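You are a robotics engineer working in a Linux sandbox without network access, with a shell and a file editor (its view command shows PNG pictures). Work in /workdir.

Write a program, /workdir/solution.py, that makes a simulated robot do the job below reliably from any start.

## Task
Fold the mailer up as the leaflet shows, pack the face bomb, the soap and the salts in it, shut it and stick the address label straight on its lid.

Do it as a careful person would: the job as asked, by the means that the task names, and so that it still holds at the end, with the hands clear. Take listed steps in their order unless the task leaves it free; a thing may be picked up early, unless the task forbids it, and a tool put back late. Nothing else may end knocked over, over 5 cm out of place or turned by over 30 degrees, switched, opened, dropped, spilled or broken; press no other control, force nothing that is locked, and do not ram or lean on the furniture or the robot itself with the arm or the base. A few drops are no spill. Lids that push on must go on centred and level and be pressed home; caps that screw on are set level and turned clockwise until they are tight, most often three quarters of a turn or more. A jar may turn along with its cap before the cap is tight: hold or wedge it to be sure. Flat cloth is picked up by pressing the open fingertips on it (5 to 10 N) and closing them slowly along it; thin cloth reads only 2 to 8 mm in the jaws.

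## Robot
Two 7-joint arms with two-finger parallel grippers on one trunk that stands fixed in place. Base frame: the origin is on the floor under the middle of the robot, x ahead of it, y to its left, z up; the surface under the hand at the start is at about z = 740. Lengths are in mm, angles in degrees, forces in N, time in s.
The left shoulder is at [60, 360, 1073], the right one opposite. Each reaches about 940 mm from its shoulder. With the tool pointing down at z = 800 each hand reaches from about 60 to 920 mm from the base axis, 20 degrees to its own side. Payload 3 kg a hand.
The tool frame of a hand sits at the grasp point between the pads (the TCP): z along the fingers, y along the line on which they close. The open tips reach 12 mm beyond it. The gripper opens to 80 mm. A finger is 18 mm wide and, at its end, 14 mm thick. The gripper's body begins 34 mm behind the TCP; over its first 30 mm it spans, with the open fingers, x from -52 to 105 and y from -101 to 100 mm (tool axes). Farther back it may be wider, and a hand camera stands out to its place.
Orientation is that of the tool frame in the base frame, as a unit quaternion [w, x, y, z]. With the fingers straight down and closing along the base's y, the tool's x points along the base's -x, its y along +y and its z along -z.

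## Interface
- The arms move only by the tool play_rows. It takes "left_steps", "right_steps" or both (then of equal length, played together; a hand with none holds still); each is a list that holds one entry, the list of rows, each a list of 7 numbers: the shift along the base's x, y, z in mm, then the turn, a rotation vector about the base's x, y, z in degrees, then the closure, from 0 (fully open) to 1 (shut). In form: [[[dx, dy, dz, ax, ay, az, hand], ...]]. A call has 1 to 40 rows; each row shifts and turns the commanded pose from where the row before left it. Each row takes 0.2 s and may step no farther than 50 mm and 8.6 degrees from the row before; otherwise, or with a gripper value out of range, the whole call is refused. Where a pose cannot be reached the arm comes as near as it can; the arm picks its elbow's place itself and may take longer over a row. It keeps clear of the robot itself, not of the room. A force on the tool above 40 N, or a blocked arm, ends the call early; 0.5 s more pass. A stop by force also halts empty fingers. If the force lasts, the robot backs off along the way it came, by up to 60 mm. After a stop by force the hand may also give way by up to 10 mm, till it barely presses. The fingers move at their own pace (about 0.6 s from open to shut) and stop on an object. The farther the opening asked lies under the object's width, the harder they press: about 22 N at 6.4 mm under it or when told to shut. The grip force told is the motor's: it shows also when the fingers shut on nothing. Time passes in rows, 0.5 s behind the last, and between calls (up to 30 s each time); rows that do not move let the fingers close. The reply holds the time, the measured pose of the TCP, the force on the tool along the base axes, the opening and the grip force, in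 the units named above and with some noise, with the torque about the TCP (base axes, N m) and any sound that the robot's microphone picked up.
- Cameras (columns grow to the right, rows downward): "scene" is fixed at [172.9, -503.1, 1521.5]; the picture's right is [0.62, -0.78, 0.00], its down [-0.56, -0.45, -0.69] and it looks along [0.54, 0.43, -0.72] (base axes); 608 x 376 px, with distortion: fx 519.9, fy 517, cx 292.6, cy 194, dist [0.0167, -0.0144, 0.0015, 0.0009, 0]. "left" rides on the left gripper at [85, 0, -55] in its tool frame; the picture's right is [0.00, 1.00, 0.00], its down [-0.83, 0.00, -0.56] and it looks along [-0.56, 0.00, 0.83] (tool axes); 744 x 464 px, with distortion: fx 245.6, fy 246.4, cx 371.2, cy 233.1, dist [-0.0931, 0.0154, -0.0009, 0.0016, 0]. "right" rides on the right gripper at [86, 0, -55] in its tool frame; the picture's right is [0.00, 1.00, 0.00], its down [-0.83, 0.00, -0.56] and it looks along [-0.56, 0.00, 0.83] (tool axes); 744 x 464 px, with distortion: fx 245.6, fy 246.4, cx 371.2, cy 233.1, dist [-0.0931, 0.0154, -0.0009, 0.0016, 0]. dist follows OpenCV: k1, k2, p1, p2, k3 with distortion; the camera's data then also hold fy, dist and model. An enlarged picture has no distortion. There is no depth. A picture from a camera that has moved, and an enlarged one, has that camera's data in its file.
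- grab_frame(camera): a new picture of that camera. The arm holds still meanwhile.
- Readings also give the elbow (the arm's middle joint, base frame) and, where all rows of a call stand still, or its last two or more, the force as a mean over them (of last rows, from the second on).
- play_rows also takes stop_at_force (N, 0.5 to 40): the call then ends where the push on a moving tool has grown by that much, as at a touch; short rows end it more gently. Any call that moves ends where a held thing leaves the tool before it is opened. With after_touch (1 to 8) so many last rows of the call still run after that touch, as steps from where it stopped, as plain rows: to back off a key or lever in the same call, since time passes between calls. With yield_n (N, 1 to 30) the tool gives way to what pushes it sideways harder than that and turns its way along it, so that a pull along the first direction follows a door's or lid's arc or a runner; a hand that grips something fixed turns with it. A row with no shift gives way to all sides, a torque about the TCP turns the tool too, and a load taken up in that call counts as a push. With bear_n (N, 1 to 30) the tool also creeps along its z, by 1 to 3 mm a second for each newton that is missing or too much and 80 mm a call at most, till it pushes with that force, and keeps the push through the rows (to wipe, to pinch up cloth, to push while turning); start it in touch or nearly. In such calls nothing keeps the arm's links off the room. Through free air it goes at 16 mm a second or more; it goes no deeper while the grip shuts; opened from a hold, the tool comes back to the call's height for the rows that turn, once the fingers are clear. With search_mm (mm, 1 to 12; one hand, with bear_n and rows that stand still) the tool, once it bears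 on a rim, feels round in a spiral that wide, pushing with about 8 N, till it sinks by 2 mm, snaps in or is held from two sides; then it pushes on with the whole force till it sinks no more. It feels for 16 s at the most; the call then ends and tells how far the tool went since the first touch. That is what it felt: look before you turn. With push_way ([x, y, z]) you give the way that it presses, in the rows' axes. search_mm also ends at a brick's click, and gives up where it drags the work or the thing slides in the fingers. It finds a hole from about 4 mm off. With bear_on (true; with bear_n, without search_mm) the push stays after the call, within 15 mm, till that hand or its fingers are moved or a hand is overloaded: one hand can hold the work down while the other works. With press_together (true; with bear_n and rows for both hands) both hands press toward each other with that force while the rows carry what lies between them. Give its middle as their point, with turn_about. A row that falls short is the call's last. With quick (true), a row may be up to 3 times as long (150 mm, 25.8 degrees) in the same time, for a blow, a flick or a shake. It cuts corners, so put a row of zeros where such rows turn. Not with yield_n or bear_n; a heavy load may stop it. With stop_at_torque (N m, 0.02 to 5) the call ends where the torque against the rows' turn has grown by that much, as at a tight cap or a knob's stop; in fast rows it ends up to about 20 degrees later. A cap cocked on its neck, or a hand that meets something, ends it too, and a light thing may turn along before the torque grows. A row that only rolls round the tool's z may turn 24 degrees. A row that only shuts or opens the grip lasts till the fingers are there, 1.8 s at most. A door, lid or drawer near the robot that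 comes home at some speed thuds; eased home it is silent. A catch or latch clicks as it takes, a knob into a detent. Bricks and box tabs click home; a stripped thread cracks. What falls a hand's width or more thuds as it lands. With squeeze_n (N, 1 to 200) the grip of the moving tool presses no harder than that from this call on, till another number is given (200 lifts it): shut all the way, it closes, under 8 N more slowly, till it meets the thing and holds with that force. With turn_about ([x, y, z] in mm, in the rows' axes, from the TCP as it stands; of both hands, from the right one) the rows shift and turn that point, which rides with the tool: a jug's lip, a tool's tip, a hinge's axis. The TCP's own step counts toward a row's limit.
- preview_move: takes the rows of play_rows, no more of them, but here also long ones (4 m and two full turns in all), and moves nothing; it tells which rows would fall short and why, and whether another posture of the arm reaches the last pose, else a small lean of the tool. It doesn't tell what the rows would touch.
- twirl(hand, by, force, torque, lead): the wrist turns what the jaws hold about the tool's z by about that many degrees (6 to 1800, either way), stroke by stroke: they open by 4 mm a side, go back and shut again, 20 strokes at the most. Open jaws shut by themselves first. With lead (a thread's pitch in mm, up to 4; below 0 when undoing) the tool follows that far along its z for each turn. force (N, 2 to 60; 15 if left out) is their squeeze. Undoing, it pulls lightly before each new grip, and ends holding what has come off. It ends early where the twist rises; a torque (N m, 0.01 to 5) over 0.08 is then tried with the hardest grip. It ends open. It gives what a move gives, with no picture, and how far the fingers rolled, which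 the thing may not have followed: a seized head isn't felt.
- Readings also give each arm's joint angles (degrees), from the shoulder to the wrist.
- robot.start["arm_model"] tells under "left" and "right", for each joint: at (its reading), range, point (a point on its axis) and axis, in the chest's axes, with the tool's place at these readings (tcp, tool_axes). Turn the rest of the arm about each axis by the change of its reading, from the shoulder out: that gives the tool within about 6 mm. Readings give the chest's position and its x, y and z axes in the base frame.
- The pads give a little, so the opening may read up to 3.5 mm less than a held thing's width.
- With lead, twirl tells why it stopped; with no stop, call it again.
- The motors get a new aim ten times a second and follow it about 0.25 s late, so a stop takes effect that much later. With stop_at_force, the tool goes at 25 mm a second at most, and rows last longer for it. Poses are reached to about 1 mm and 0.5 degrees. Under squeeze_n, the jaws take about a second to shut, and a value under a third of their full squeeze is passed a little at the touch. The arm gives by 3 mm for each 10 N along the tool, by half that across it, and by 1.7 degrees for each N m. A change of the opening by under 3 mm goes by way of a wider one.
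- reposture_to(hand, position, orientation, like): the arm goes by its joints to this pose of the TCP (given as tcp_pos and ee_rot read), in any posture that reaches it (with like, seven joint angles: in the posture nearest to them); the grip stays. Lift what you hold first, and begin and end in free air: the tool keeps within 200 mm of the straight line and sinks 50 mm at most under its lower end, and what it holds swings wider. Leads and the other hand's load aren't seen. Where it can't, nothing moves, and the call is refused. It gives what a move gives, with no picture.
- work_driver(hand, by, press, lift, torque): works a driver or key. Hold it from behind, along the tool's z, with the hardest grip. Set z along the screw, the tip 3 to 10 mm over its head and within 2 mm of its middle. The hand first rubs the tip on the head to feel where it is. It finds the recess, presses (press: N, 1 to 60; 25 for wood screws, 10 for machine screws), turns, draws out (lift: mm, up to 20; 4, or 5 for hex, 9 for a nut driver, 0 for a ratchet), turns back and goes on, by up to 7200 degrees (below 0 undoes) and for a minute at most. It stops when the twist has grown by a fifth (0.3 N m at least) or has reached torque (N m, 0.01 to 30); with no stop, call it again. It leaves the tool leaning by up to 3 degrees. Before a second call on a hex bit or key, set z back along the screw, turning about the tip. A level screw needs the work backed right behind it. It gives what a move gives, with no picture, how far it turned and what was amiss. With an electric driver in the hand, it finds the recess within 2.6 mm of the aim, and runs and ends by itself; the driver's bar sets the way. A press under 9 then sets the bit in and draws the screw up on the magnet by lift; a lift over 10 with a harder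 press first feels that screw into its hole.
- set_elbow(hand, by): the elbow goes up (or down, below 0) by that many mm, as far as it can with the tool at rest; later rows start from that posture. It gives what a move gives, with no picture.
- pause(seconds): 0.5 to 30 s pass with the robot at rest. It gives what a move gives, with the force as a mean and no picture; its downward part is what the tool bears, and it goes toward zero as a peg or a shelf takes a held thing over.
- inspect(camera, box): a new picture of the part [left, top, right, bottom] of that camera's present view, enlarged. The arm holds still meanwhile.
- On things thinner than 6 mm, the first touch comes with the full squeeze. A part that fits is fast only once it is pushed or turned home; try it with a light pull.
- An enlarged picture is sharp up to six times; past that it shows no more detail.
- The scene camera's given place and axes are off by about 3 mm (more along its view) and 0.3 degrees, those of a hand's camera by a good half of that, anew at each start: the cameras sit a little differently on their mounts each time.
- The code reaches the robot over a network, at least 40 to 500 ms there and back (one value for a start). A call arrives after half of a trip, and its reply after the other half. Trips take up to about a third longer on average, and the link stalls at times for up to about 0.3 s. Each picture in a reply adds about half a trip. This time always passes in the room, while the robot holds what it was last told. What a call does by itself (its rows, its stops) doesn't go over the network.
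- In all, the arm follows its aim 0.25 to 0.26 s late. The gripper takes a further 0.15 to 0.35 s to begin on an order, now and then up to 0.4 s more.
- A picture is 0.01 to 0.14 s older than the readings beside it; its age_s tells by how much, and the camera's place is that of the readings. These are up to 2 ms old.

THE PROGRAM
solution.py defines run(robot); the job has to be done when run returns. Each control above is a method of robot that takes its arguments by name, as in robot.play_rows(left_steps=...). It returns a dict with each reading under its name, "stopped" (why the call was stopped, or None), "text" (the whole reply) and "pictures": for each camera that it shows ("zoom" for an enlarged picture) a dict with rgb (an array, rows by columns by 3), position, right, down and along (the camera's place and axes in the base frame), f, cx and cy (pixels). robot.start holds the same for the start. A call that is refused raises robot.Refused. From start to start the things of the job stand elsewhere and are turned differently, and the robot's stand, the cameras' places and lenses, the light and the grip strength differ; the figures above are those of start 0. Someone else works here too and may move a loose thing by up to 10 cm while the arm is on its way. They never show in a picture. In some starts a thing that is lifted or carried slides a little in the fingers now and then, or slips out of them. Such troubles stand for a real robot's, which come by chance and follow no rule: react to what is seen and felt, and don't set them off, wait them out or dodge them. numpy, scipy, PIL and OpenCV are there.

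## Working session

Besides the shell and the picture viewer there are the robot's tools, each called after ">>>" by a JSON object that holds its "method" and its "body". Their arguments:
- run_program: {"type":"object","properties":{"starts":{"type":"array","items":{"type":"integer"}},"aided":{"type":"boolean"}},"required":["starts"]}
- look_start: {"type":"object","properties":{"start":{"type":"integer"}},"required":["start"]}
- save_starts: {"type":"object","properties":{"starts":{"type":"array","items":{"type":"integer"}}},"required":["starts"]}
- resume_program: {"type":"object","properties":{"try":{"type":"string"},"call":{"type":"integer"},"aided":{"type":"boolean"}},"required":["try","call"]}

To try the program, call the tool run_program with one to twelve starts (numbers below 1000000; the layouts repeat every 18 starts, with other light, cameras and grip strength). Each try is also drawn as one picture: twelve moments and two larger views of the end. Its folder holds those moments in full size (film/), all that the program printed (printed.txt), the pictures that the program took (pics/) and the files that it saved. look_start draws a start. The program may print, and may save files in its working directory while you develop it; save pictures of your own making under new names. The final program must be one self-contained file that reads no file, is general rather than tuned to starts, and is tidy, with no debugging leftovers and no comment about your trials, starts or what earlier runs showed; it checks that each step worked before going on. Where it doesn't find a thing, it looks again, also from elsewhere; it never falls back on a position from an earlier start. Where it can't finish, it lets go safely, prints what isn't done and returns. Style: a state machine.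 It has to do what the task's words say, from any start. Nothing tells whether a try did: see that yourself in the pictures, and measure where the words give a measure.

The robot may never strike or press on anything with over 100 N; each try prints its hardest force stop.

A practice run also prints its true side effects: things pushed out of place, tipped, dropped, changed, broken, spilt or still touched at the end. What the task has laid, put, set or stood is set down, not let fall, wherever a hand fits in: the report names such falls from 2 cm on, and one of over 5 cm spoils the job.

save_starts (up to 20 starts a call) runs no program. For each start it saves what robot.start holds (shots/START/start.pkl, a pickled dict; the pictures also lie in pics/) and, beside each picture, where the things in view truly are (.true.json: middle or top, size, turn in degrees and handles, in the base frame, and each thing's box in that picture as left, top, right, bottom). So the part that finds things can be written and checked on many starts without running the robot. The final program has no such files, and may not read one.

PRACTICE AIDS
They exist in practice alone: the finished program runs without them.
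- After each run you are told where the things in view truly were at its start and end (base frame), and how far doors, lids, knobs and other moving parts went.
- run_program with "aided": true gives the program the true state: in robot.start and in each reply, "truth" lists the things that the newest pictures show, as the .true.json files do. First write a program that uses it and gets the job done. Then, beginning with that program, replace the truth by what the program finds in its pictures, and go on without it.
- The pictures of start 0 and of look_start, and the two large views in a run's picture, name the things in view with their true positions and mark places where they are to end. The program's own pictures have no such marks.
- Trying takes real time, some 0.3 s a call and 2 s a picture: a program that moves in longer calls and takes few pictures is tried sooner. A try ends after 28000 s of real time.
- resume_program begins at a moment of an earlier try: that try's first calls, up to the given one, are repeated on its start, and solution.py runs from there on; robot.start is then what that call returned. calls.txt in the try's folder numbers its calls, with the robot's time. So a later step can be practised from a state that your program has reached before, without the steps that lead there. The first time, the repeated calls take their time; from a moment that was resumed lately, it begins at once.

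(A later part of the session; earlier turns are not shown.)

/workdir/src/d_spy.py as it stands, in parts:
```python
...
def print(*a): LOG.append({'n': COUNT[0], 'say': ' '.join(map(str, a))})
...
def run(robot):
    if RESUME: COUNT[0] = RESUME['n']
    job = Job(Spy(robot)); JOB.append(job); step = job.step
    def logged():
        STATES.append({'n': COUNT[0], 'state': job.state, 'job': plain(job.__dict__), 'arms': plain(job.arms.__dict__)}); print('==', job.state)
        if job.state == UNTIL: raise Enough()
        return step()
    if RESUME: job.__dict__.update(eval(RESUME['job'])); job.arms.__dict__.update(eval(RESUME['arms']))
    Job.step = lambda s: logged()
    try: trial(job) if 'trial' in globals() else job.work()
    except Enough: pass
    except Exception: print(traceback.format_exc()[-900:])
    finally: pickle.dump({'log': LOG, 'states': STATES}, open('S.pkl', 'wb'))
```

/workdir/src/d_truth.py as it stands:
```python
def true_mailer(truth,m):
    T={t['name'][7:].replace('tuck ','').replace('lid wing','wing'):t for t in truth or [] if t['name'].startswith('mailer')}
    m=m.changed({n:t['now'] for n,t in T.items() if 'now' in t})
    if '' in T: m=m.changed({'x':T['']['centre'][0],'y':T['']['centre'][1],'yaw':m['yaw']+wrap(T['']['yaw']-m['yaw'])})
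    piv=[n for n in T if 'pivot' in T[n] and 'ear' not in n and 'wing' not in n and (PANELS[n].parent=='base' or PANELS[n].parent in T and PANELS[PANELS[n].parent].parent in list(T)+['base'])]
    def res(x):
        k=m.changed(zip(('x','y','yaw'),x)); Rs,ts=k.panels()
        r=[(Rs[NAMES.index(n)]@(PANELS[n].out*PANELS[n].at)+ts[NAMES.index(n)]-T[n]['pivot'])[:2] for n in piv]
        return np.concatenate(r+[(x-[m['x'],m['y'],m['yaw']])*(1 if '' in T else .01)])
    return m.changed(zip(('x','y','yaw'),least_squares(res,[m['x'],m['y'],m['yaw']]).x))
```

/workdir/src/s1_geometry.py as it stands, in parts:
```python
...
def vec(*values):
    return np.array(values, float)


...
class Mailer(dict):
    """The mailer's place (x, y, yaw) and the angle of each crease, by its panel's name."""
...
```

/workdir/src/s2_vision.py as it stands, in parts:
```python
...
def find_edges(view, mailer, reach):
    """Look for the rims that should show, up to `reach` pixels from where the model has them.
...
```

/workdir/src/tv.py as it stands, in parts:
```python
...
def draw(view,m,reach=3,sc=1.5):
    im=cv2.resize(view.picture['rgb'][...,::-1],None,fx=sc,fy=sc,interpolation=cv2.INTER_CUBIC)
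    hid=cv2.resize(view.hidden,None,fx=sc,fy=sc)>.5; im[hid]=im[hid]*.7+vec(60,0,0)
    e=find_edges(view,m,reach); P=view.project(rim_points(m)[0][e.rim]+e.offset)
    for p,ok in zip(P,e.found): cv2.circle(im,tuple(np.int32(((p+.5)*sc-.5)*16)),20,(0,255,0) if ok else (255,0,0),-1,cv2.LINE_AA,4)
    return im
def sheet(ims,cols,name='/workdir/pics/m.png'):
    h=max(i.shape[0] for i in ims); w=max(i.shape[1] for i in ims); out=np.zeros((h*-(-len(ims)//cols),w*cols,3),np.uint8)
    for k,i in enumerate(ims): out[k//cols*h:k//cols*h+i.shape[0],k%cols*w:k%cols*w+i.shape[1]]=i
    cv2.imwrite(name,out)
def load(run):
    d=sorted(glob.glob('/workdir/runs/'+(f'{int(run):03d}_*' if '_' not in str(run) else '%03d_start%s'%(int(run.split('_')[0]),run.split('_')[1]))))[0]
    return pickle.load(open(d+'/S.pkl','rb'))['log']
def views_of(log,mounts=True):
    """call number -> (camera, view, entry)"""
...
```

```bash
cd /workdir; cat src/s5_steps.py
```

```text
# ------------------------------------------------------------------------------ laying out the blank

def survey(job):
    """Find all things, and correct the hand cameras' mounts on the flat blank."""
    arms = job.arms
    found, views = job.scan({"blank": BLANK, "label": FEEDER, **GOODS})
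    blank, job.feeder, job.goods = found.pop("blank"), found.pop("label"), found
    first, middle, last = (frame.origin[:2] for frame in job.goods.values())
    job.tray = Frame(*(first + middle + last) / 3, bearing(*(last - first)))
    x, y, _ = blank.point(*BLANK_MIDDLE)
    for head in (170, 90, 10):
        arms.move_both({hand: [ROOM(min(x, 620) + 40 * cos(head), y - 170 * SIDE[hand], 150, -SIDE[hand] * head)]
                        for hand in HANDS})
        views += map(arms.view, HANDS)
    rough = Mailer(x=blank.origin[0], y=blank.origin[1], yaw=blank.yaw)
    job.mailer = refine(views, refine(views, rough, list(rough)), list(rough), [arms.mounts[hand] for hand in HANDS])
    if min(share_found([view], job.mailer) for view in views[-8:]) < 0.6:
        raise Trouble("the blank does not look as expected")


# Inner corners of the blank's right half that shut fingertips fit into: u, v and the way out.
NOOKS = ((155, -61.4, -45), (155, 61.4, 45), (90.7, 217.4, 35))
OPPOSITE_NOOKS = ((0, 2), (2, 0), (0, 1), (1, 0))


def in_nook(spot, nook, side, gap=0.5):
    u, v, head = NOOKS[nook]
    return Frame(*spot, side)(u + gap * cos(head), v + gap * sin(head), 1.3, head, -12, at=HEEL)


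def best_nooks(route):
    """The nook and side for each hand that serve for most of a route, and that part of it."""
    choices = []
    for (a, b), side in product(OPPOSITE_NOOKS, (1, -1)):
        lines = [in_nook(spot, a, side).place - in_nook(spot, b, -side).place for spot in route]
        skew = vec(*(abs(bearing(y, x)) for x, y, _ in lines))
        count = int(np.cumprod(skew < 58).sum())
        choices.append((count, -skew[:count].max(initial=0), {L: (a, side), R: (b, -side)}))
    count, _, nooks = max(choices, key=lambda choice: choice[:2])
    return nooks, route[:count]


def place_blank(job):
    """Slide the flat blank to a good spot, caught between the fingertips of both hands."""
    arms = job.arms
    for _ in range(6):
        goal = job.better_spot()
        if goal is None:
            return
        nooks, route = best_nooks(job.route(goal))
        first, last = ({hand: in_nook(spot, *nooks[hand], gap=7) for hand in HANDS} for spot in route[[0, -1]])
        arms.move_both({hand: [ROOM(*first[hand].place[:2], 130, -90 * SIDE[hand]), first[hand].up(90)]
                        for hand in HANDS})
        if share_found([arms.view(hand) for hand in HANDS], job.mailer) < 0.5:
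            raise Trouble("the blank has been moved")
        arms.move_both({hand: [first[hand].up(12), 30, first[hand].up(3)] for hand in HANDS}, rest=2)
        lag = {hand: arms.aim[hand].place - arms.pose(hand).place for hand in HANDS}
        arms.move_both({hand: [5, first[hand].by(lag[hand]), 15, in_nook(route[0], *nooks[hand]).by(lag[hand])]
                        for hand in HANDS})
        spots = [spot for a, b in zip(route, route[1:])
                 for spot in np.linspace(a, b, int(np.abs((b - a) / (10, 10, 3)).max()) + 2)[1:]]
        arms.move_both({hand: [in_nook(spot, *nooks[hand]).by(lag[hand]) for spot in spots] for hand in HANDS})
        arms.move_both({hand: [20, last[hand].by(lag[hand]).up(1), 240, last[hand].up(150)] for hand in HANDS})
        job.mailer.update(zip(SPOT, route[-1]))
        job.measure([arms.view(hand) for hand in HANDS])
    raise Trouble("the blank does not follow the hands")


# ------------------------------------------------------------------------------ folding

def require(job, name, least, most=180):
    if not least <= job.mailer[name] <= most:
        raise Trouble(f"the {name} stands at {job.mailer[name]:.0f} degrees")


def lift_edge(job, way, u, radius, push, pitch, bite):
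    """Raise the blank's front edge (way -1) or far edge (1) by friction on the right fingers.

    The hand rolls as it rises, so that more of the finger overlaps the edge. bite tells, by the
    edge's height, how far to push inward. Gives the pose on the edge as a function of its angle.
    """
    arms, frame = job.arms, job.mailer.frame()

    def on_edge(angle, inward):
        v = 54 + (radius - inward) * cos(angle) + 1.5 * sin(angle)
        z = 1.5 + (radius - inward * min(1, angle / 30)) * sin(angle) - 1.5 * cos(angle)
        head, roll = -90 + way * np.interp(z, (12, 26), (7, 0)), min(23, 1.72 * z)
        return frame(u, way * v, z + 0.4, head, pitch, roll, at=(way * 8.7, FINGER, 12.2))

    start, inward, outward = on_edge(0, -5), 1.5, frame.shift(0, way)
    arms.move(R, start.up(50), start.up(6), 20, start.up(2.5), 4, start, on_edge(0, inward), rest=2)
    while (force := arms.force(R) @ outward) < push - 1.5:
        inward += (push - force) / 3
        if inward > 10:
            raise Trouble("the fingers do not meet the blank's edge")
        arms.move(R, 4, on_edge(0, inward), rest=2)

    def arc(angle):
        return on_edge(angle, np.interp(radius * sin(angle), *bite)).by(outward * (force / 3 - inward))

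    arms.move(R, 40, *(arc(np.degrees(np.arcsin(z / radius))) for z in (2, 4, 7, 10, 13, 16, 20, 23, 26)), rest=2)
    if arms.force(R) @ outward < 1.5:
        raise Trouble("the blank's edge has slipped off the fingers")
    return arc


def fold_front_wall(job):
    """The left hand pins the base, the right one bends the wall over until it stays upright."""
    job.look("front wall")
    arms, frame = job.arms, job.mailer.frame()

    def on_wall(angle, radius, pitch=35, roll=0, gap=1.5):
        v, z = 54 + radius * cos(angle) + gap * sin(angle), 1.5 + radius * sin(angle) - gap * cos(angle)
        return frame(18, -v, z, -90, pitch, roll, at=(-8.7, FINGER, 12.2))

    pin = frame(-10, 22, 3.3, 90, 25, width=70, at=TOE)
    arms.move_both({L: [frame(-100, 0, 200, 180, width=70), pin.up(100), pin.up(10)], R: [frame(80, -150, 200)]})
    arms.press(L, pin, 24, frame.shift(0, 4.5))
    if job.mailer["front wall"] < 60:
        if job.mailer["front wall"] < 33:
            lift_edge(job, -1, 18, 58, 7.5, 0, ((0, 20, 40), (2.5, 3.5, 1.5)))
        else:
            arms.move(R, on_wall(25, 75, 8, 23).up(50), on_wall(22, 75, 8, 23))
        arms.move(R, 60, on_wall(31, 56, 8, 23), on_wall(37, 56, 18, 23), on_wall(44, 55, 28, 20, 2.5),
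                  on_wall(55, 50, 33, 10, 2.5))
    else:
        arms.move(R, on_wall(50, 60).up(50), on_wall(55, 50))
    arms.move(R, 60, *(on_wall(angle, 49) for angle in range(65, 126, 10)), on_wall(135, 49, 33),
              on_wall(145, 50, 31), 20, on_wall(152, 51, 30), rest=2)
    arms.pause(20)
    arms.move(R, 80, *(on_wall(angle, 52) for angle in (130, 110, 90, 70)), frame(32, -110, 110),
              240, frame(150, -120, 170, -60))
    arms.ease(L, pin.up(80), frame(-100, 0, 180, 170, width=70))
    job.expect({"front wall": 87, "left front ear": -11, "right front ear": -11})
    require(job, "front wall", 80)


def crease_back_wall(job):
    """Lift the far edge high enough that the lid stays off the table."""
    arms, frame = job.arms, job.mailer.frame()
    if job.mailer.point("flap", 0, 268)[2] > 60:
        return
    pin = frame(0, -15, 3.3, pitch=6, width=70, at=TOE)
    arms.move_both({L: [pin.up(100)], R: [frame(240, 150, 170), frame(70, 240, 100, pitch=8)]})
    arms.move(L, pin.up(10))
    arms.press(L, pin, 18, frame.shift(0, -3))
    arc = lift_edge(job, 1, 36, 214, 4.5, 8, ((0, 40, 80, 120, 160), (1.5, 2, 1.5, 0.7, -0.5)))
    arms.move(R, 80, *map(arc, range(10, 31, 4)), 150, *map(arc, (38, 46, 54, 62, 70, 70, 70, 60, 50, 40, 30)),
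              frame(70, 265, 125, pitch=8), 240, frame(150, 200, 220))
    arms.ease(L, pin.up(90))
    job.expect({"back wall": 15, "lid": 10, "flap": 2})
    if job.mailer.point("flap", 0, 268)[2] < 60:
        raise Trouble("the lid still lies on the table")


def fold_back_wall(job):
    """The left hand pins the left side, the right one carries the lid over and leans on it."""
    arms, frame = job.arms, job.mailer.frame()

    def behind(angle, radius, pitch, drop=0, u=0):
        v, z = 54 + radius * cos(angle) + 1.5 * sin(angle), 1.5 + radius * sin(angle) - 1.5 * cos(angle)
        return frame(u, v, z - drop, pitch=pitch, at=TOE)

    _, v, z = job.mailer.point("flap", 0, 268)
    pin = job.mailer.frame(L)(182, 0, 3.3, 0, 16, width=66, at=TOE)
    arms.move_both({L: [pin.up(100), pin.up(10)], R: [frame(200, min(v, 150) + 40, 220, -70)]})
    arms.press(L, pin, 27)
    way_out = [frame(0, 12, 76, pitch=-42), frame(10, 62, 88, pitch=-45), frame(110, 95, 90, pitch=-45),
               frame(190, 90, 115, pitch=-40)]
    if job.mailer["back wall"] < 65:
        arc = [behind(angle, 213, np.interp(angle, (30, 50), (8, 0)), 14, 65 - angle / 2)
               for angle in np.linspace(bearing(v - 54, z) + 8, 90, 8)]
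        arms.move(R, frame(50, v + 19, z + 60, pitch=8, at=TOE), frame(50, v + 19, z - 24, pitch=8, at=TOE),
                  60, *arc, 120, *(behind(angle, 198, 90 - angle) for angle in (100, 110, 122)))
    else:
        arms.move(R, *way_out[:1:-1], 60, way_out[1])
    arms.move(R, 80, behind(120, 88, -38), 50, behind(130, 88, -35), behind(140, 88, -30),
              20, behind(151, 88, -28), rest=2)
    arms.pause(20)
    arms.move(R, 120, *way_out)
    arms.ease(L, pin.up(90))
    job.expect({"back wall": 87, "lid": 13, "flap": 2, "left back ear": -8, "right back ear": -8})
    require(job, "back wall", 80)


# For each angle of a back ear: the hand's head, pitch, roll and opening.
BACK_EAR = {-8: (0, 31, -5, 80), 10: (-8, 31, -3, 70), 30: (-20, 31, 0, 56), 50: (-38, 30, 6, 42),
            70: (-62, 28, 12, 36), 90: (-86, 28, 9, 36), 110: (-91, 28, 1, 36), 130: (-90, 30, 0, 40),
            142: (-90, 31, 0, 40), 154: (-89, 32, 0, 40)}
FRONT_EAR = ((134, -85, 22, -90, 0, 0), (137, -56, 22, -80, 0, 4), (135, -44, 22, -75, 3, 8),
             (128, -30, 22, -70, 8, 12), (117, -20, 23, -70, 10, 14), (103, -16, 24, -75, 11, 14),
             (88, -18, 25, -82, 10, 14), (74, -29, 26, -90, 6, 14))


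def fold_ears(job, hand):
    """Turn both ears of one side in over the base."""
    job.pinch(OTHER[hand], "front", EAR_ROOM * (SIDE[hand], 1, 1))
    arms, frame = job.arms, job.mailer.frame(hand)
    back, front = f"{hand} back ear", f"{hand} front ear"
    hinge = job.mailer.point("back wall", 0, 88)[1]

    def on_back_ear(angle, head, pitch, roll, width):
        u, v = 95 + 43 * cos(angle) + 1.5 * sin(angle), hinge - 43 * sin(angle) + 1.5 * cos(angle)
        return frame(u, v, np.interp(angle, (0, 50), (39, 36)), head, pitch, roll, width, (-8.7, -width / 2, 12.2))

    if job.mailer[back] < 82:
        way = [on_back_ear(angle, *hold) for angle, hold in BACK_EAR.items()]
        start = way[0].by(frame.shift(2, 5 - 0.8 * min(job.mailer[back], 0)))
        arms.move(hand, start.by(frame.shift(45, 0, 75)), 100, start.by(frame.shift(14, 0, 35)), 60, start, *way)
        arms.pause(8)
        arms.move(hand, 80, *way[-2:4:-1], way[5].by(frame.shift(15, -5, 40)), 240, frame(150, -30, 100, -90, 10))
    if job.mailer[front] < 82:
        way = [frame(*pose) for pose in FRONT_EAR]
        arms.move(hand, way[0].up(65), 100, way[0], 60, *way[1:])
        arms.pause(8)
        arms.move(hand, 80, *way[-2:2:-1], frame(135, -25, 85), 240, frame(180, -40, 130, -70))
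    job.expect({"back wall": job.mailer["back wall"], back: 90, front: 90})
    require(job, back, 78)
    require(job, front, 78)


def raise_side(job, hand):
    """The holder tilts the mailer, the other hand goes under the side's edge and keeps it up."""
    arms, frame, holder = job.arms, job.mailer.frame(hand), OTHER[hand]
    level = arms.aim[holder]

    def tilted(pose, share):
        pose = pose.turned(frame.point(-100, 0), frame.shift(0, -frame.side), 12 * share)
        return pose.up(22 * share)

    def holding(share):
        return tilted(level.turned(frame.point(0, -54), frame.axes[:, 0], 4 * share), share)

    def under_edge(share, outward=0):
        u, _, z = np.abs(frame.local(tilted(frame(98.2, 0, 1.5, at=(0, 0, 0)), share).place))
        return frame(u + np.sqrt(121 ** 2 - (86 - z) ** 2) - 11 + outward, -4, 62, 0, 21, at=HEEL)

    shares = np.linspace(0, 1, 16)
    arms.move(hand, under_edge(1, 30).up(50))
    arms.move_both({holder: map(holding, shares), hand: [under_edge(1, 30)]})
    arms.move(hand, 40, under_edge(1), rest=2)
    arms.move_both({holder: map(holding, shares[::-1]), hand: map(under_edge, shares[::-1])}, rest=2)


def fold_side_wall(job, hand):
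    """Stand the outer wall up, roll the inner wall over the ears and press until its tabs click."""
    job.pinch(OTHER[hand], "front")
    arms, frame = job.arms, job.mailer.frame(hand)
    outer, top, inner = (f"{hand} {part}" for part in ("outer wall", "wall top", "inner wall"))

    def on_wall(angle, head, pitch, roll, at, width=0):
        u, z = 98.2 + 105 * cos(angle) + 1.5 * sin(angle), 1.5 + 105 * sin(angle) - 1.5 * cos(angle)
        return frame(u, -4, z, head, pitch, roll, width, at)

    raise_side(job, hand)
    back = (0, 30 + FINGER, 12.2)
    leaning = on_wall(60, -90, 0, 26, (0, FINGER, 12.2))
    astride = frame(94.5, 4, 24, -90, 6, width=60)
    arms.move(hand, 60, on_wall(46, -10, 24, 5, HEEL), on_wall(49, -35, 24, 15, (-8.7, 7, 12.2)),
              on_wall(54, -60, 15, 24, (-8.7, FINGER, 12.2)), leaning, leaning.grip(60),
              on_wall(82, -90, 0, 20, back, 60), on_wall(92, -90, 0, 16, back, 60),
              *(frame(u, -4, z, -90, 0, roll, 60, back) for u, z, roll in ((78, 102, 12), (60, 91, 6), (50, 77, 0))),
              40, frame(93, 0, 60, width=60), frame(93, 2, 45, width=60), astride)
    arms.clicks = 0
    arms.move(hand, *map(astride.grip, (36, 18, 9.5)), 8, frame(94.5, 2, 10, -90, 6, width=9.5), rest=3)
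    for _ in range(8):
        latched = arms.clicks
        arms.move(hand, 8, arms.aim[hand].by((arms.force(hand) - 26 * Z) / STIFFNESS), rest=20)
        if latched:
            break
    arms.move(hand, arms.aim[hand].grip(30), 12, astride.grip(30), 80, frame(95, -15, 100, -90, 10, width=30),
              240, frame(170, -40, 140, -70))
    job.expect({"back wall": 88, outer: 90, top: 88, inner: 92})
    require(job, outer, 84)
    if not arms.clicks:
        raise Trouble(f"the tabs of the {inner} have not clicked")


# ------------------------------------------------------------------------------ packing

# How a good is gripped (its width, how high over its foot, how far off its middle), and the
# hand's place and lean when it sets the good down in the mailer.
Packing = namedtuple("Packing", "width height off u v pitch roll")
PACKING = {"face bomb": Packing(46, 4, 0, -46, 12, 8, 12), "soap": Packing(44, 6, 0, 45, 18, 12, -12),
           "salts": Packing(40, 12, 10, -1, -14, 0, 0)}
INSIDE = rectangle(-88, 88, -52, 52)


def open_lid(job):
    """Bend the lid back, so that a hand fits into the mailer."""
    job.pinch(L, "front")
    frame = job.mailer.frame()
    job.arms.move(R, frame(170, -20, 150, -80, 25), frame(70, 5, 140, -90, 30), 80, frame(70, 125, 140, -90, 30), rest=10)
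    job.arms.move(R, frame(70, 10, 130, -90, 30), frame(200, -20, 160))
    job.expect({"lid": -13})
    require(job, "lid", -45, -4)


def pack(job, name):
    """Take one of the goods from wherever it lies and set it down in the mailer."""
    job.let_go()
    job.look()
    arms, frame, looks, how = job.arms, job.mailer.frame(), GOODS[name], PACKING[name]
    arms.move(R, frame(280, -40, 200, -25, width=80))
    good = job.look_down(L, looks, job.goods[name])
    if not good:
        job.goods.update(job.scan({name: looks})[0])
        raise Trouble(f"the {name} has moved")
    job.goods[name] = good
    if outside(borders(INSIDE), frame.local(good.origin)) < 0:
        return

    def check_grip():
        if not 15 < arms.pose(L).width < how.width + 4:
            raise Trouble(f"the {name} is not in the jaws")

    head = 180 if looks.period == 1 else 160 + wrap(good.yaw - 70, 180)
    foot = 4 if outside(borders(TRAY_OUTLINE), job.tray.local(good.origin)) < 0 else 0
    grasp = Frame(*good.origin[:2], head)(how.off, 0, foot + how.height, 0, how.pitch, width=how.width + 18)
    arms.move(L, grasp.up(70), 100, grasp.up(20), 40, grasp, grasp.grip(0), rest=1, squeeze_n=200)
    check_grip()
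    put = frame(how.u, how.v, CARD + how.height + how.width / 2 * sin(abs(how.roll)), -90, how.pitch, how.roll)
    arms.move(L, 60, grasp.grip(0).up(20), 200, grasp.grip(0).up(80), frame(-160, -20, 90, -90, how.pitch),
              frame(how.u / 2, -10, 90, -90, how.pitch), 100, frame(0.8 * how.u, how.v, 60, -90, how.pitch, how.roll),
              60, put.up(14))
    check_grip()
    arms.move(L, 15, put.up(-2), stop_at_force=3)
    free = arms.aim[L].grip(arms.pose(L).width + 8)
    arms.move(L, free, free, 40, free.by(frame.shift(-how.u / 10, -2, 22)),
              100, frame(0.6 * how.u, -10, 80, -90, how.pitch, width=free.width), 240, frame(-20, -20, 170, width=80))
    job.goods[name] = Frame(*frame.point(how.u, how.v + how.off)[:2], frame.yaw)
    if not pinpoint(arms.view(L), looks, job.goods[name]):
        raise Trouble(f"the {name} does not show in the mailer")


# ------------------------------------------------------------------------------ shutting

WING = ((119, 80, 120, 0, 28), (126, 55, 120, -15, 28), (125, 34, 120, -35, 28), (116, 22, 120, -50, 28),
        (105, 18, 120, -62, 28), (92, 20, 120, -72, 28), (82, 24, 120, -80, 28), (72, 33, 120, -86, 30),
        (68, 44, 120, -90, 31))


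def fold_wing(job, hand):
    """Bend one of the lid's wings forward until it stays square."""
    job.pinch(OTHER[hand], "side")
    arms, frame, wing = job.arms, job.mailer.frame(hand), f"{hand} wing"
    aside, way = frame(200, 0, 150, -20, 28), [frame(*pose) for pose in WING]
    arms.move(hand, aside, frame(185, 108, 120, 0, 28), 100, frame(117, 108, 120, 0, 28), 60, *way, rest=25)
    arms.move(hand, 100, *way[-2:2:-1], frame(150, 10, 120, -40, 28), aside)
    job.expect({"lid": -3, wing: 91})
    require(job, wing, 85)


def fold_flap(job):
    """Start the flap's crease in the jaws, then buckle it forward with the palm."""
    job.pinch(L, "side")
    arms, frame = job.arms, job.mailer.frame()

    def palm(v, z, width=80):
        return frame(20, v, z - 35, 0, 20, width=width)

    def holding(lid, flap, width=0):
        v, z = LID_HINGE + LID_LENGTH * vec(-sin(lid), cos(lid)) + (1, 0)
        return palm(v, z + 53.5, width).turned(frame.point(0, v, z), frame.shift(1, 0), lid + flap)

    arms.move(R, frame(170, 30, 260, 0, 20, width=80), holding(-5, 5, 80).up(60), 100, holding(-5, 5, 80), holding(-5, 5),
              50, holding(-20, 32), holding(-30, 55), rest=10)
    arms.move(R, 50, holding(-15, 26), holding(-15, 26, 80), 60, palm(84, 216), 20, palm(84, 208), palm(70, 198),
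              40, palm(58, 180), palm(48, 164), rest=2)
    arms.move(R, 100, palm(58, 190), palm(50, 260), 240, frame(170, 30, 260, 0, 20))
    job.let_go()
    job.expect({"lid": -3, "flap": 48})
    require(job, "flap", 35)


def shut_lid(job):
    """The left hand tucks the flap in. The right one backs the box and pushes the lid with its palm."""
    arms, frame = job.arms, job.mailer.frame()

    def heel(v, z, pitch):
        return frame(-15, v, z, -90, pitch, width=76, at=HEEL)

    def on_flap(angle, radius, pitch):
        return heel(*LID_HINGE + radius * vec(-cos(angle), sin(angle)), pitch)

    def behind(gape):
        roll, overhang, v = np.interp(gape, (0, 20, 48, 68), (0, 2, 18, 33)), 57, 56.5
        for _ in range(5):
            palm = (55.5 - v + overhang * cos(roll) - 46 * sin(roll)) * sin(gape) + 1.5
            z = LID_HINGE[1] + palm / cos(gape) - 46 * cos(roll) - overhang * sin(roll)
            v = 56.5 + np.clip(60 - z, 0, 35) * max(0, sin(19 - roll))
        firm = np.interp(gape, (42, 68), (1, 0))
        return frame(35, v - 3 * firm, z - 5 * firm, 0, 0, roll, 60, (0, 30 + FINGER, 12.2))

    _, v, z = job.mailer.point("flap", 0, 263.5)
    arms.move_both({L: [frame(-120, 0, 260, -110, 10, width=76), heel(50, 250, 5)],
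                    R: [frame(200, 100, 150, 0, 10, width=60), behind(68).by(frame.shift(70, 15, 70))]})
    arms.move(L, 60, heel(v + 19, z + 3, 5), heel(v + 5, z - 8, 5), on_flap(68, 116, 12), on_flap(56, 109, 15))
    arms.move(R, behind(68).by(frame.shift(0, 15)), 30, behind(68))
    for gape, *tuck in ((58, 46, 103, 18), (50, 36, 99, 20), (42, 27, 97, 22), (33, 18, 97, 24),
                        (25, 10, 98, 26), (18, 5, 101, 28)):
        arms.move_both({L: [on_flap(*tuck)], R: [behind(gape)]}, speed=40, spin=15)
        if arms.force(R)[2] > 24:
            raise Trouble("the lid is stuck")
    arms.move(L, 30, heel(-70, 80, 28), 100, heel(-110, 90, 20), 240, frame(-170, -90, 150, -130, width=76))
    for gape in (12, 6, 3, 0, -2):
        arms.move(R, 15, behind(gape), rest=4)
        if arms.force(R)[2] > 28:
            break
    arms.move(R, 20, behind(8), behind(8).by(frame.shift(0, 5, 30)), 100, frame(60, 80, 160, 0, width=60))
    job.expect({"lid": 89, "flap": 90})
    require(job, "lid", 82)


def press_lid(job, hand, spots, force):
    """Press on the shut lid with the flat of the fingertips."""
    arms, frame = job.arms, job.mailer.frame(hand)
    for u, v in spots:
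        pose = frame(u, v, 62)
        arms.move(hand, pose.up(20), 60, pose.up(8))
        arms.move(hand, 12, pose.up(-8), stop_at_force=force)
        arms.move(hand, 60, pose.up(20))


# ------------------------------------------------------------------------------ the label

def stick_label(job):
    """Peel the label off its feeder by the free end, and roll it onto the lid from the far end."""
    arms, frame = job.arms, job.mailer.frame()
    label = job.look_down(R, FEEDER, job.feeder, head=-90)
    if not label:
        job.feeder = job.scan({"label": FEEDER})[0]["label"]
        raise Trouble("the label has moved")
    job.feeder = label

    def peeling(v, z, width=0, roll=-42):
        return label(0, v, z, 0, 0, roll, width)

    def laying(v, z, roll=-42):
        return frame(0, v, 62 + z, 0, 0, roll)

    arms.move(R, peeling(-60, 150, 36, -20), peeling(-60, 85, 36), 40, peeling(-30, 76, 36))
    arms.move(R, peeling(-30, 76), squeeze_n=10)
    arms.move(R, 15, *(peeling(v, z) for v, z in ((-29, 82), (-26, 90), (-22, 98), (-18, 108), (-14, 118), (-5, 135))),
              40, peeling(0, 170), 150, laying(-1, 105), laying(-1, 70))
    arms.move(R, 20, *(laying(v, z) for v, z in ((-1, 54), (-10, 44), (-17, 33), (-22, 22), (-25.5, 13))), rest=2)
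    pin = job.mailer.frame(L)(8, 28, 62, 45, 28, at=TOE)
    arms.move(L, pin.by(frame.shift(-110, 40, 70)), pin.by(frame.shift(-15, 10, 20)), 60, pin.up(6), 10, pin.up(-3), rest=2)
    free = arms.aim[R].by(-6 * arms.aim[R].axes[:, 1]).grip(12)
    arms.move(R, 30, free, rest=4)
    arms.move(R, 10, free.by(frame.shift(0, -20)), 40, free.by(frame.shift(0, -35, 30)), 240, frame(150, -100, 170, -10))
    arms.ease(L, pin.up(40), frame(-30, 0, 120))
    press_lid(job, L, [(0, v) for v in (34, 18, 2, -14, -30)], 5)
    stuck = job.look_down(L, STUCK_LABEL, frame)
    if not stuck or abs(wrap(stuck.yaw - frame.yaw)) > 8:
        raise Trouble("the label does not lie straight on the lid")
```

```bash
cd /workdir; python3 - <<'E'
s=open('src/d_spy.py').read()
s=s.replace("except Exception: print(traceback.format_exc()[-900:])","except Exception as x: print('EXC', repr(x)[:200], [f.name + ':%d' % f.lineno for f in traceback.extract_tb(x.__traceback__)][3:])")
open('src/d_spy.py','w').write(s)
E
./log 65_14 22 60
```

```text
22 place_blank:813 L(52,264,2.9) R(-187,-46,3.3) M(12,95,99)  
23 place_blank:814 L(56,268,154) R(-188,-52,153) M(12,95,99)  
24 place_blank:816 M(4,2,-1)  
25 place_blank:816 M(4,2,-1)  
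   seen (596,-54,190) (0.0,-0.0,-0.0) 
26 place_blank:803 L(-166,-74,93) R(104,226,93)  
29 place_blank:807 L(-166,-74,6) R(105,226,6)  
30 place_blank:809 L(-161,-68,2.9) R(98,222,3.1)  
31 place_blank:813 L(-150,-83,3.1)(-2,-3,0) R(85,232,2.4)(2,2,1)w11 M(6,-2,5)  stopped in row 4 (right hand): limit at 40 N
32 place_blank:813 R(80,232,2.6)(3,3,-0) M(3,0,5)  
33 place_blank:813 L(-96,-124,3.0)(0,-3,-0) R(15,247,2.1)(3,1,4) M(21,4,25)  stopped in row 10 (right hand): limit at 40 N
33 ^
  File "solution.py", line 1243, in work
    self.state = self.step()
                 ~~~~~~~~~^^
  File "solution.py", line 1302, in <lambda>
    Job.step = lambda s: logged()
                         ~~~~~~^^
  File "solution.py", line 1300, in logged
    return step()
  File "solution.py", line 1238, in step
    action(self, *arguments)
    ~~~~~~^^^^^^^^^^^^^^^^^^
  File "solution.py", line 813, in place_blank
    arms.move_both({hand: [in_nook(spot, *nooks[hand]).by(lag[hand]) for spot in spots] for hand in HANDS})
    ~~~~~~~~~~~~~~^^^^^^^^^^^^^^^^^^^^^^^^^^^^^^^^^^^^^^^^^^^^^^^^^^^^^^^^^^^^^^^^^^^^^^^^^^^^^^^^^^^^^^^^^
  File "solution.py", line 571, in move_both
    raise Trouble(reply["stopped"])
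<run_path>.Trouble: stopped in row 10 (right hand): the force on the tool passed its limit at 40 N (the readings are from after the stop); the commanded pose is now the measured one

t=54 cpu=5
```

```bash
cd /workdir; ./log 65_12 17 | cut -c1-200; echo; ./log 65_10 17 | cut -c1-200
```

```text
19 place_blank:807 L(-165,-73,7) R(104,226,6)  
20 place_blank:809 L(-162,-68,2.3) R(99,222,3.5)  
21 place_blank:813 L(160,-104,2.9) R(-87,195,2.6) M(119,65,81)  
22 place_blank:814 L(166,-109,153) R(-89,202,154) M(119,65,81)  
   seen (521,-127,265) (0.0,0.0,0.0) 
24 == front wall
25 park:615 L(-174,-61,200)w80 R(175,-61,201)w80  
   seen (521,-127,265) (0.0,0.0,0.0) F=0
28 fold_front_wall:868 L(-11,15,18)w70 R(80,-151,200)  
29 press:590 L(-11,15,7)(-2,-2,8)w70  
30 press:595 L(-11,15,7)(-4,-6,19)w70  
31 press:595 L(-11,15,7)(-0,-0,21)w70  
33 press:595 L(-11,15,7)(0,5,22)w70  
34 lift_edge:842 R(30,-122,0.3)  
35 lift_edge:847 R(31,-121,0.4)(-2,-5,1)  
37 lift_edge:847 R(31,-120,0.4)(-1,-8,1)  
38 lift_edge:852 R(31,-115,19)(1,-10,-1) M(0,2,0) F=21 
39 fold_front_wall:875 R(32,-93,35)(-1,-5,-1) M(1,3,1) F=51 
40 fold_front_wall:879 R(32,-21,26)(2,-9,10) M(1,2,1) F=144 feL=-20 feR=-20 
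41 fold_front_wall:881 R(32,-20,25)(0,-6,7) M(1,2,1) feL=-26 feR=-26 
42 fold_front_wall:882 R(152,-122,171) M(0,2,1) F=87 feL=-12 feR=-12 
43 ease:600 L(-99,0,180)w70 M(-1,-2,0)  
44 park:615 L(-176,-59,201)w80 R(175,-61,201)w80 M(-1,-2,0)  
45 look:659 M(-1,-2,0)  
46 look:659 M(-1,-2,0)  
   seen (520,-126,266) (0.0,0.0,0.0) F=87 feL=-12 feR=-12
46 == back crease
47 crease_back_wall:895 L(-1,-6,106)w70 R(71,240,100)  
48 crease_back_wall:896 L(-1,-5,17)w70  
49 press:590 L(0,-7,3.8)(-1,-1,7)w70  
50 press:595 L(1,-5,3.7)(-2,-2,16)w70  
52 lift_edge:842 R(50,278,4.6)(-0,7,0)  
53 lift_edge:852 R(50,277,24)(0,5,0) B=4 lid=4 
54 crease_back_wall:899 L(1,-5,3.7)(1,-2,15)w70 R(150,197,221) B=20 
55 ease:600 L(1,-5,95)w70 M(-0,2,-0)  
56 park:615 L(-176,-60,200)w80 R(175,-61,200)w80 M(-0,4,-0)  
57 look:659 M(-0,4,-0)  
58 look:659 M(-0,4,-0)  
   seen (524,-126,265) (0.0,0.0,0.0) B=15 lid=10 flap=2
58 == back wall
59 fold_back_wall:917 L(-175,0,14)w66 R(200,191,220) M(-0,-3,-0)  
60 press:590 L(-174,0,5)(-2,-4,12)w66 M(-0,-3,-1)  
61 press:595 L(-174,0,5)(-1,-2,22)w66 M(-0,-3,-1)  
62 press:595 L(-174,0,5)(-2,-4,26)w66 M(-0,-3,-1)  
63 press:595 M(-0,-3,-1)  
64 press:595 L(-174,0,5)(-1,-1,25)w66 M(-0,-3,-1)  
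65 fold_back_wall:924 R(1,-45,166) M(-0,-3,-1)  
66 fold_back_wall:928 R(-1,-16,43) M(-0,-3,-1)  
67 fold_back_wall:930 M(-0,-3,-1)  
68 fold_back_wall:931 R(188,88,117) M(-0,-3,-1)  
69 ease:600 L(-172,1,95)w66 M(-1,-3,-0)  
70 park:615 L(-174,-59,199)w80 R(174,-63,201)w80  
   seen (522,-125,265) (0.0,0.0,0.0) B=87 lid=13 flap=2 beL=0 beR=-8
72 == right ears
73 pinch:727 L(-55,-58,34) M(11,30,-5)  
73 t call last):
  File "solution.py", line 1303, in run
    try: trial(job) if 'trial' in globals() else job.work()
                                                 ~~~~~~~~^^
  File "solution.py", line 1243, in work
    self.state = self.step()
                 ~~~~~~~~~^^
  File "solution.py", line 1302, in <lambda>
    Job.step = lambda s: logged()
                         ~~~~~~^^
  File "solution.py", line 1300, in logged
    return step()
  File "solution.py", line 1238, in step
    action(self, *arguments)
    ~~~~~~^^^^^^^^^^^^^^^^^^
  File "solution.py", line 948, in fold_ears
    job.pinch(OTHER[hand], "front", EAR_ROOM * (SIDE[hand], 1, 1))
    ~~~~~~~~~^^^^^^^^^^^^^^^^^^^^^^^^^^^^^^^^^^^^^^^^^^^^^^^^^^^^^
  File "solution.py", line 730, in pinch
    raise Trouble(f"the {hand} hand has not got hold of the mailer")
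<run_path>.Trouble: the left hand has not got hold of the mailer

t=216 cpu=5

19 place_blank:807 L(-166,-73,7) R(166,70,6)  
20 place_blank:809 L(-161,-68,2.4) R(162,68,2.5)  
21 place_blank:813 L(-200,-104,2.5)(-2,-2,0) R(93,91,2.6) M(-54,-4,10)  
22 place_blank:814 L(-204,-111,154) R(97,94,152) M(-54,-4,10)  
23 place_blank:816 M(1,3,-1)  
24 place_blank:816 M(1,3,-1)  
   seen (548,-21,264) (0.0,0.0,0.0) 
24 == front wall
25 park:615 L(-174,-60,201)w80 R(175,-62,200)w80  
   seen (548,-21,264) (0.0,0.0,0.0) F=0
28 fold_front_wall:868 L(-8,13,19)w70 R(79,-153,200)  
29 press:590 L(-9,14,7)(-2,-3,9)w70  
30 press:595 L(-9,14,7)(-1,-4,20)w70  
31 press:595 L(-9,14,6)(-3,-2,24)w70  
32 press:595 L(-9,14,6)(2,3,21)w70  
34 lift_edge:842 R(33,-123,0.6)  
35 lift_edge:847 R(32,-121,0.9)(2,-4,1)  
37 lift_edge:847 R(32,-121,0.9)(1,-7,1)  
38 lift_edge:852 L(-9,15,6)(2,6,22)w70 R(32,-116,19)(0,-11,-2) F=19 
39 fold_front_wall:875 R(33,-93,35) M(0,2,1) F=3 
40 fold_front_wall:879 R(33,-20,23) M(0,2,1)  
41 fold_front_wall:881 M(0,2,1)  
42 fold_front_wall:882 L(-10,14,7)(-2,5,23)w70 R(150,-123,170) M(-0,2,1)  
43 ease:600 L(-100,-1,180)w70  
44 park:615 L(-177,-61,199)w80 R(176,-62,201)w80  
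   seen (547,-20,265) (0.0,0.0,0.0) F=87 feL=0 feR=0
46 == back crease
47 crease_back_wall:895 L(-0,-7,104)w70 R(71,238,101)  
48 crease_back_wall:896 L(-1,-8,15)w70  
49 press:590 L(-0,-6,3.9)(-2,-3,8)w70  
50 press:595 L(-0,-6,3.7)(-1,-4,16)w70  
54 lift_edge:842 R(51,278,4.0)(1,7,0)  
55 lift_edge:852 L(-0,-7,3.8)(-1,-5,18)w70 R(52,275,25)(-0,8,1) B=3 lid=5 
56 crease_back_wall:899 L(-1,-7,3.9)(-3,-1,5)w70 R(49,246,108)(-2,-1,1) B=20 stopped in row 23 (left hand): limit at 40 N
57 crease_back_wall:899 L(1,-7,3.7)(-4,-3,21)w70  
58 crease_back_wall:899 R(51,250,102)  
59 crease_back_wall:899 R(154,202,219)  
60 ease:600 L(-0,-7,93)w70  
61 park:615 L(-175,-60,199)w80 R(177,-60,200)w80  
   seen (546,-20,264) (0.0,0.0,0.0) B=15 lid=10 flap=2
63 == back wall
64 fold_back_wall:917 L(-173,-0,16)w66 R(202,190,218)  
65 press:590 L(-173,0,5)(-1,-5,15)w66  
66 press:595 L(-173,0,5)(1,-5,24)w66  
68 press:595 L(-173,0,5)(0,-2,26)w66  
70 fold_back_wall:924 R(3,-41,163) M(-0,-2,-0) lid=33 flap=3 
71 fold_back_wall:928 R(2,-10,44)(2,5,11) M(-0,-2,-1) B=142 lid=30 beL=-10 
72 fold_back_wall:930 R(2,-12,42)(1,1,7) M(-0,-2,-1) B=145 lid=26 beL=-21 
73 fold_back_wall:931 R(191,91,113) M(-0,-2,-0) beL=-8 beR=-8 
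74 ease:600 L(-172,-2,96)w66 M(0,-4,-0)  
75 park:615 L(-177,-60,199)w80 R(177,-57,199)w80 M(0,-4,-0)  
76 look:659 M(0,-4,-0)  
77 look:659 M(0,-4,-0)  
   seen (542,-20,264) (0.0,0.0,0.0) B=87 lid=13 flap=1 beL=-8 beR=-8
77 == right ears
78 pinch:727 L(-55,-57,32) R(178,-52,199)w80 B=85 lid=17 
78 t call last):
  File "solution.py", line 1303, in run
    try: trial(job) if 'trial' in globals() else job.work()
                                                 ~~~~~~~~^^
  File "solution.py", line 1243, in work
    self.state = self.step()
                 ~~~~~~~~~^^
  File "solution.py", line 1302, in <lambda>
    Job.step = lambda s: logged()
                         ~~~~~~^^
  File "solution.py", line 1300, in logged
    return step()
  File "solution.py", line 1238, in step
    action(self, *arguments)
    ~~~~~~^^^^^^^^^^^^^^^^^^
  File "solution.py", line 948, in fold_ears
    job.pinch(OTHER[hand], "front", EAR_ROOM * (SIDE[hand], 1, 1))
    ~~~~~~~~~^^^^^^^^^^^^^^^^^^^^^^^^^^^^^^^^^^^^^^^^^^^^^^^^^^^^^
  File "solution.py", line 730, in pinch
    raise Trouble(f"the {hand} hand has not got hold of the mailer")
<run_path>.Trouble: the left hand has not got hold of the mailer

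t=188 cpu=5
```

```bash
cd /workdir/src; cat > t6.py <<'E'
from tv import *
log=load('65_12')
prev={}
for e in log:
    for t in e.get('truth') or []:
        if not t['name'].startswith('mailer'):
            c=vec(*t.get('centre',t.get('top',[0,0,0])))
            if t['name'] not in prev or np.abs(c-prev[t['name']]).max()>2: print(e['n'],t['name'],c,t.get('yaw')); prev[t['name']]=c
ims=[]
for run,ns in(('65_12',(57,58)),('65_10',(76,77))):
    V=views_of(load(run))
    for n in ns:
        c,v,e=V[n]; t=time.time(); v=v(); t1=time.time(); find_edges(v,Mailer(e['mailer']),3); print(t1-t,time.time()-t1); ims.append(draw(v,Mailer(e['mailer']),sc=1))
sheet(ims,2)
E
python3 t6.py; ls ../runs/065_start12
```

```text
0 face bomb [535. 331. 756.] 130.0
0 soap [547. 247. 754.] -172.0
0 salts [560. 163. 755.] -172.0
0 address label [ 655. -390.  815.] -110.0
0 label feeder [ 695. -404.  777.] -110.0
0 order pan [547. 247. 745.] -172.0
1 red air hose [741. 500. 751.] None
1 blue air hose [775. 505. 755.] None
1 red hose plug [871. 410. 785.] -90.0
19 address label [ 655. -390.  818.] -110.0
21 address label [ 703. -373.  815.] -135.0
22 label feeder [ 734. -403.  777.] -135.0
0.06966710090637207 0.0042417049407958984
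0.06575226783752441 0.0039556026458740234
0.0653235912322998 0.004310131072998047
0.06491708755493164 0.004029989242553711
S.pkl
calls.txt
film
film.png
pics
printed.txt
solution.py
```

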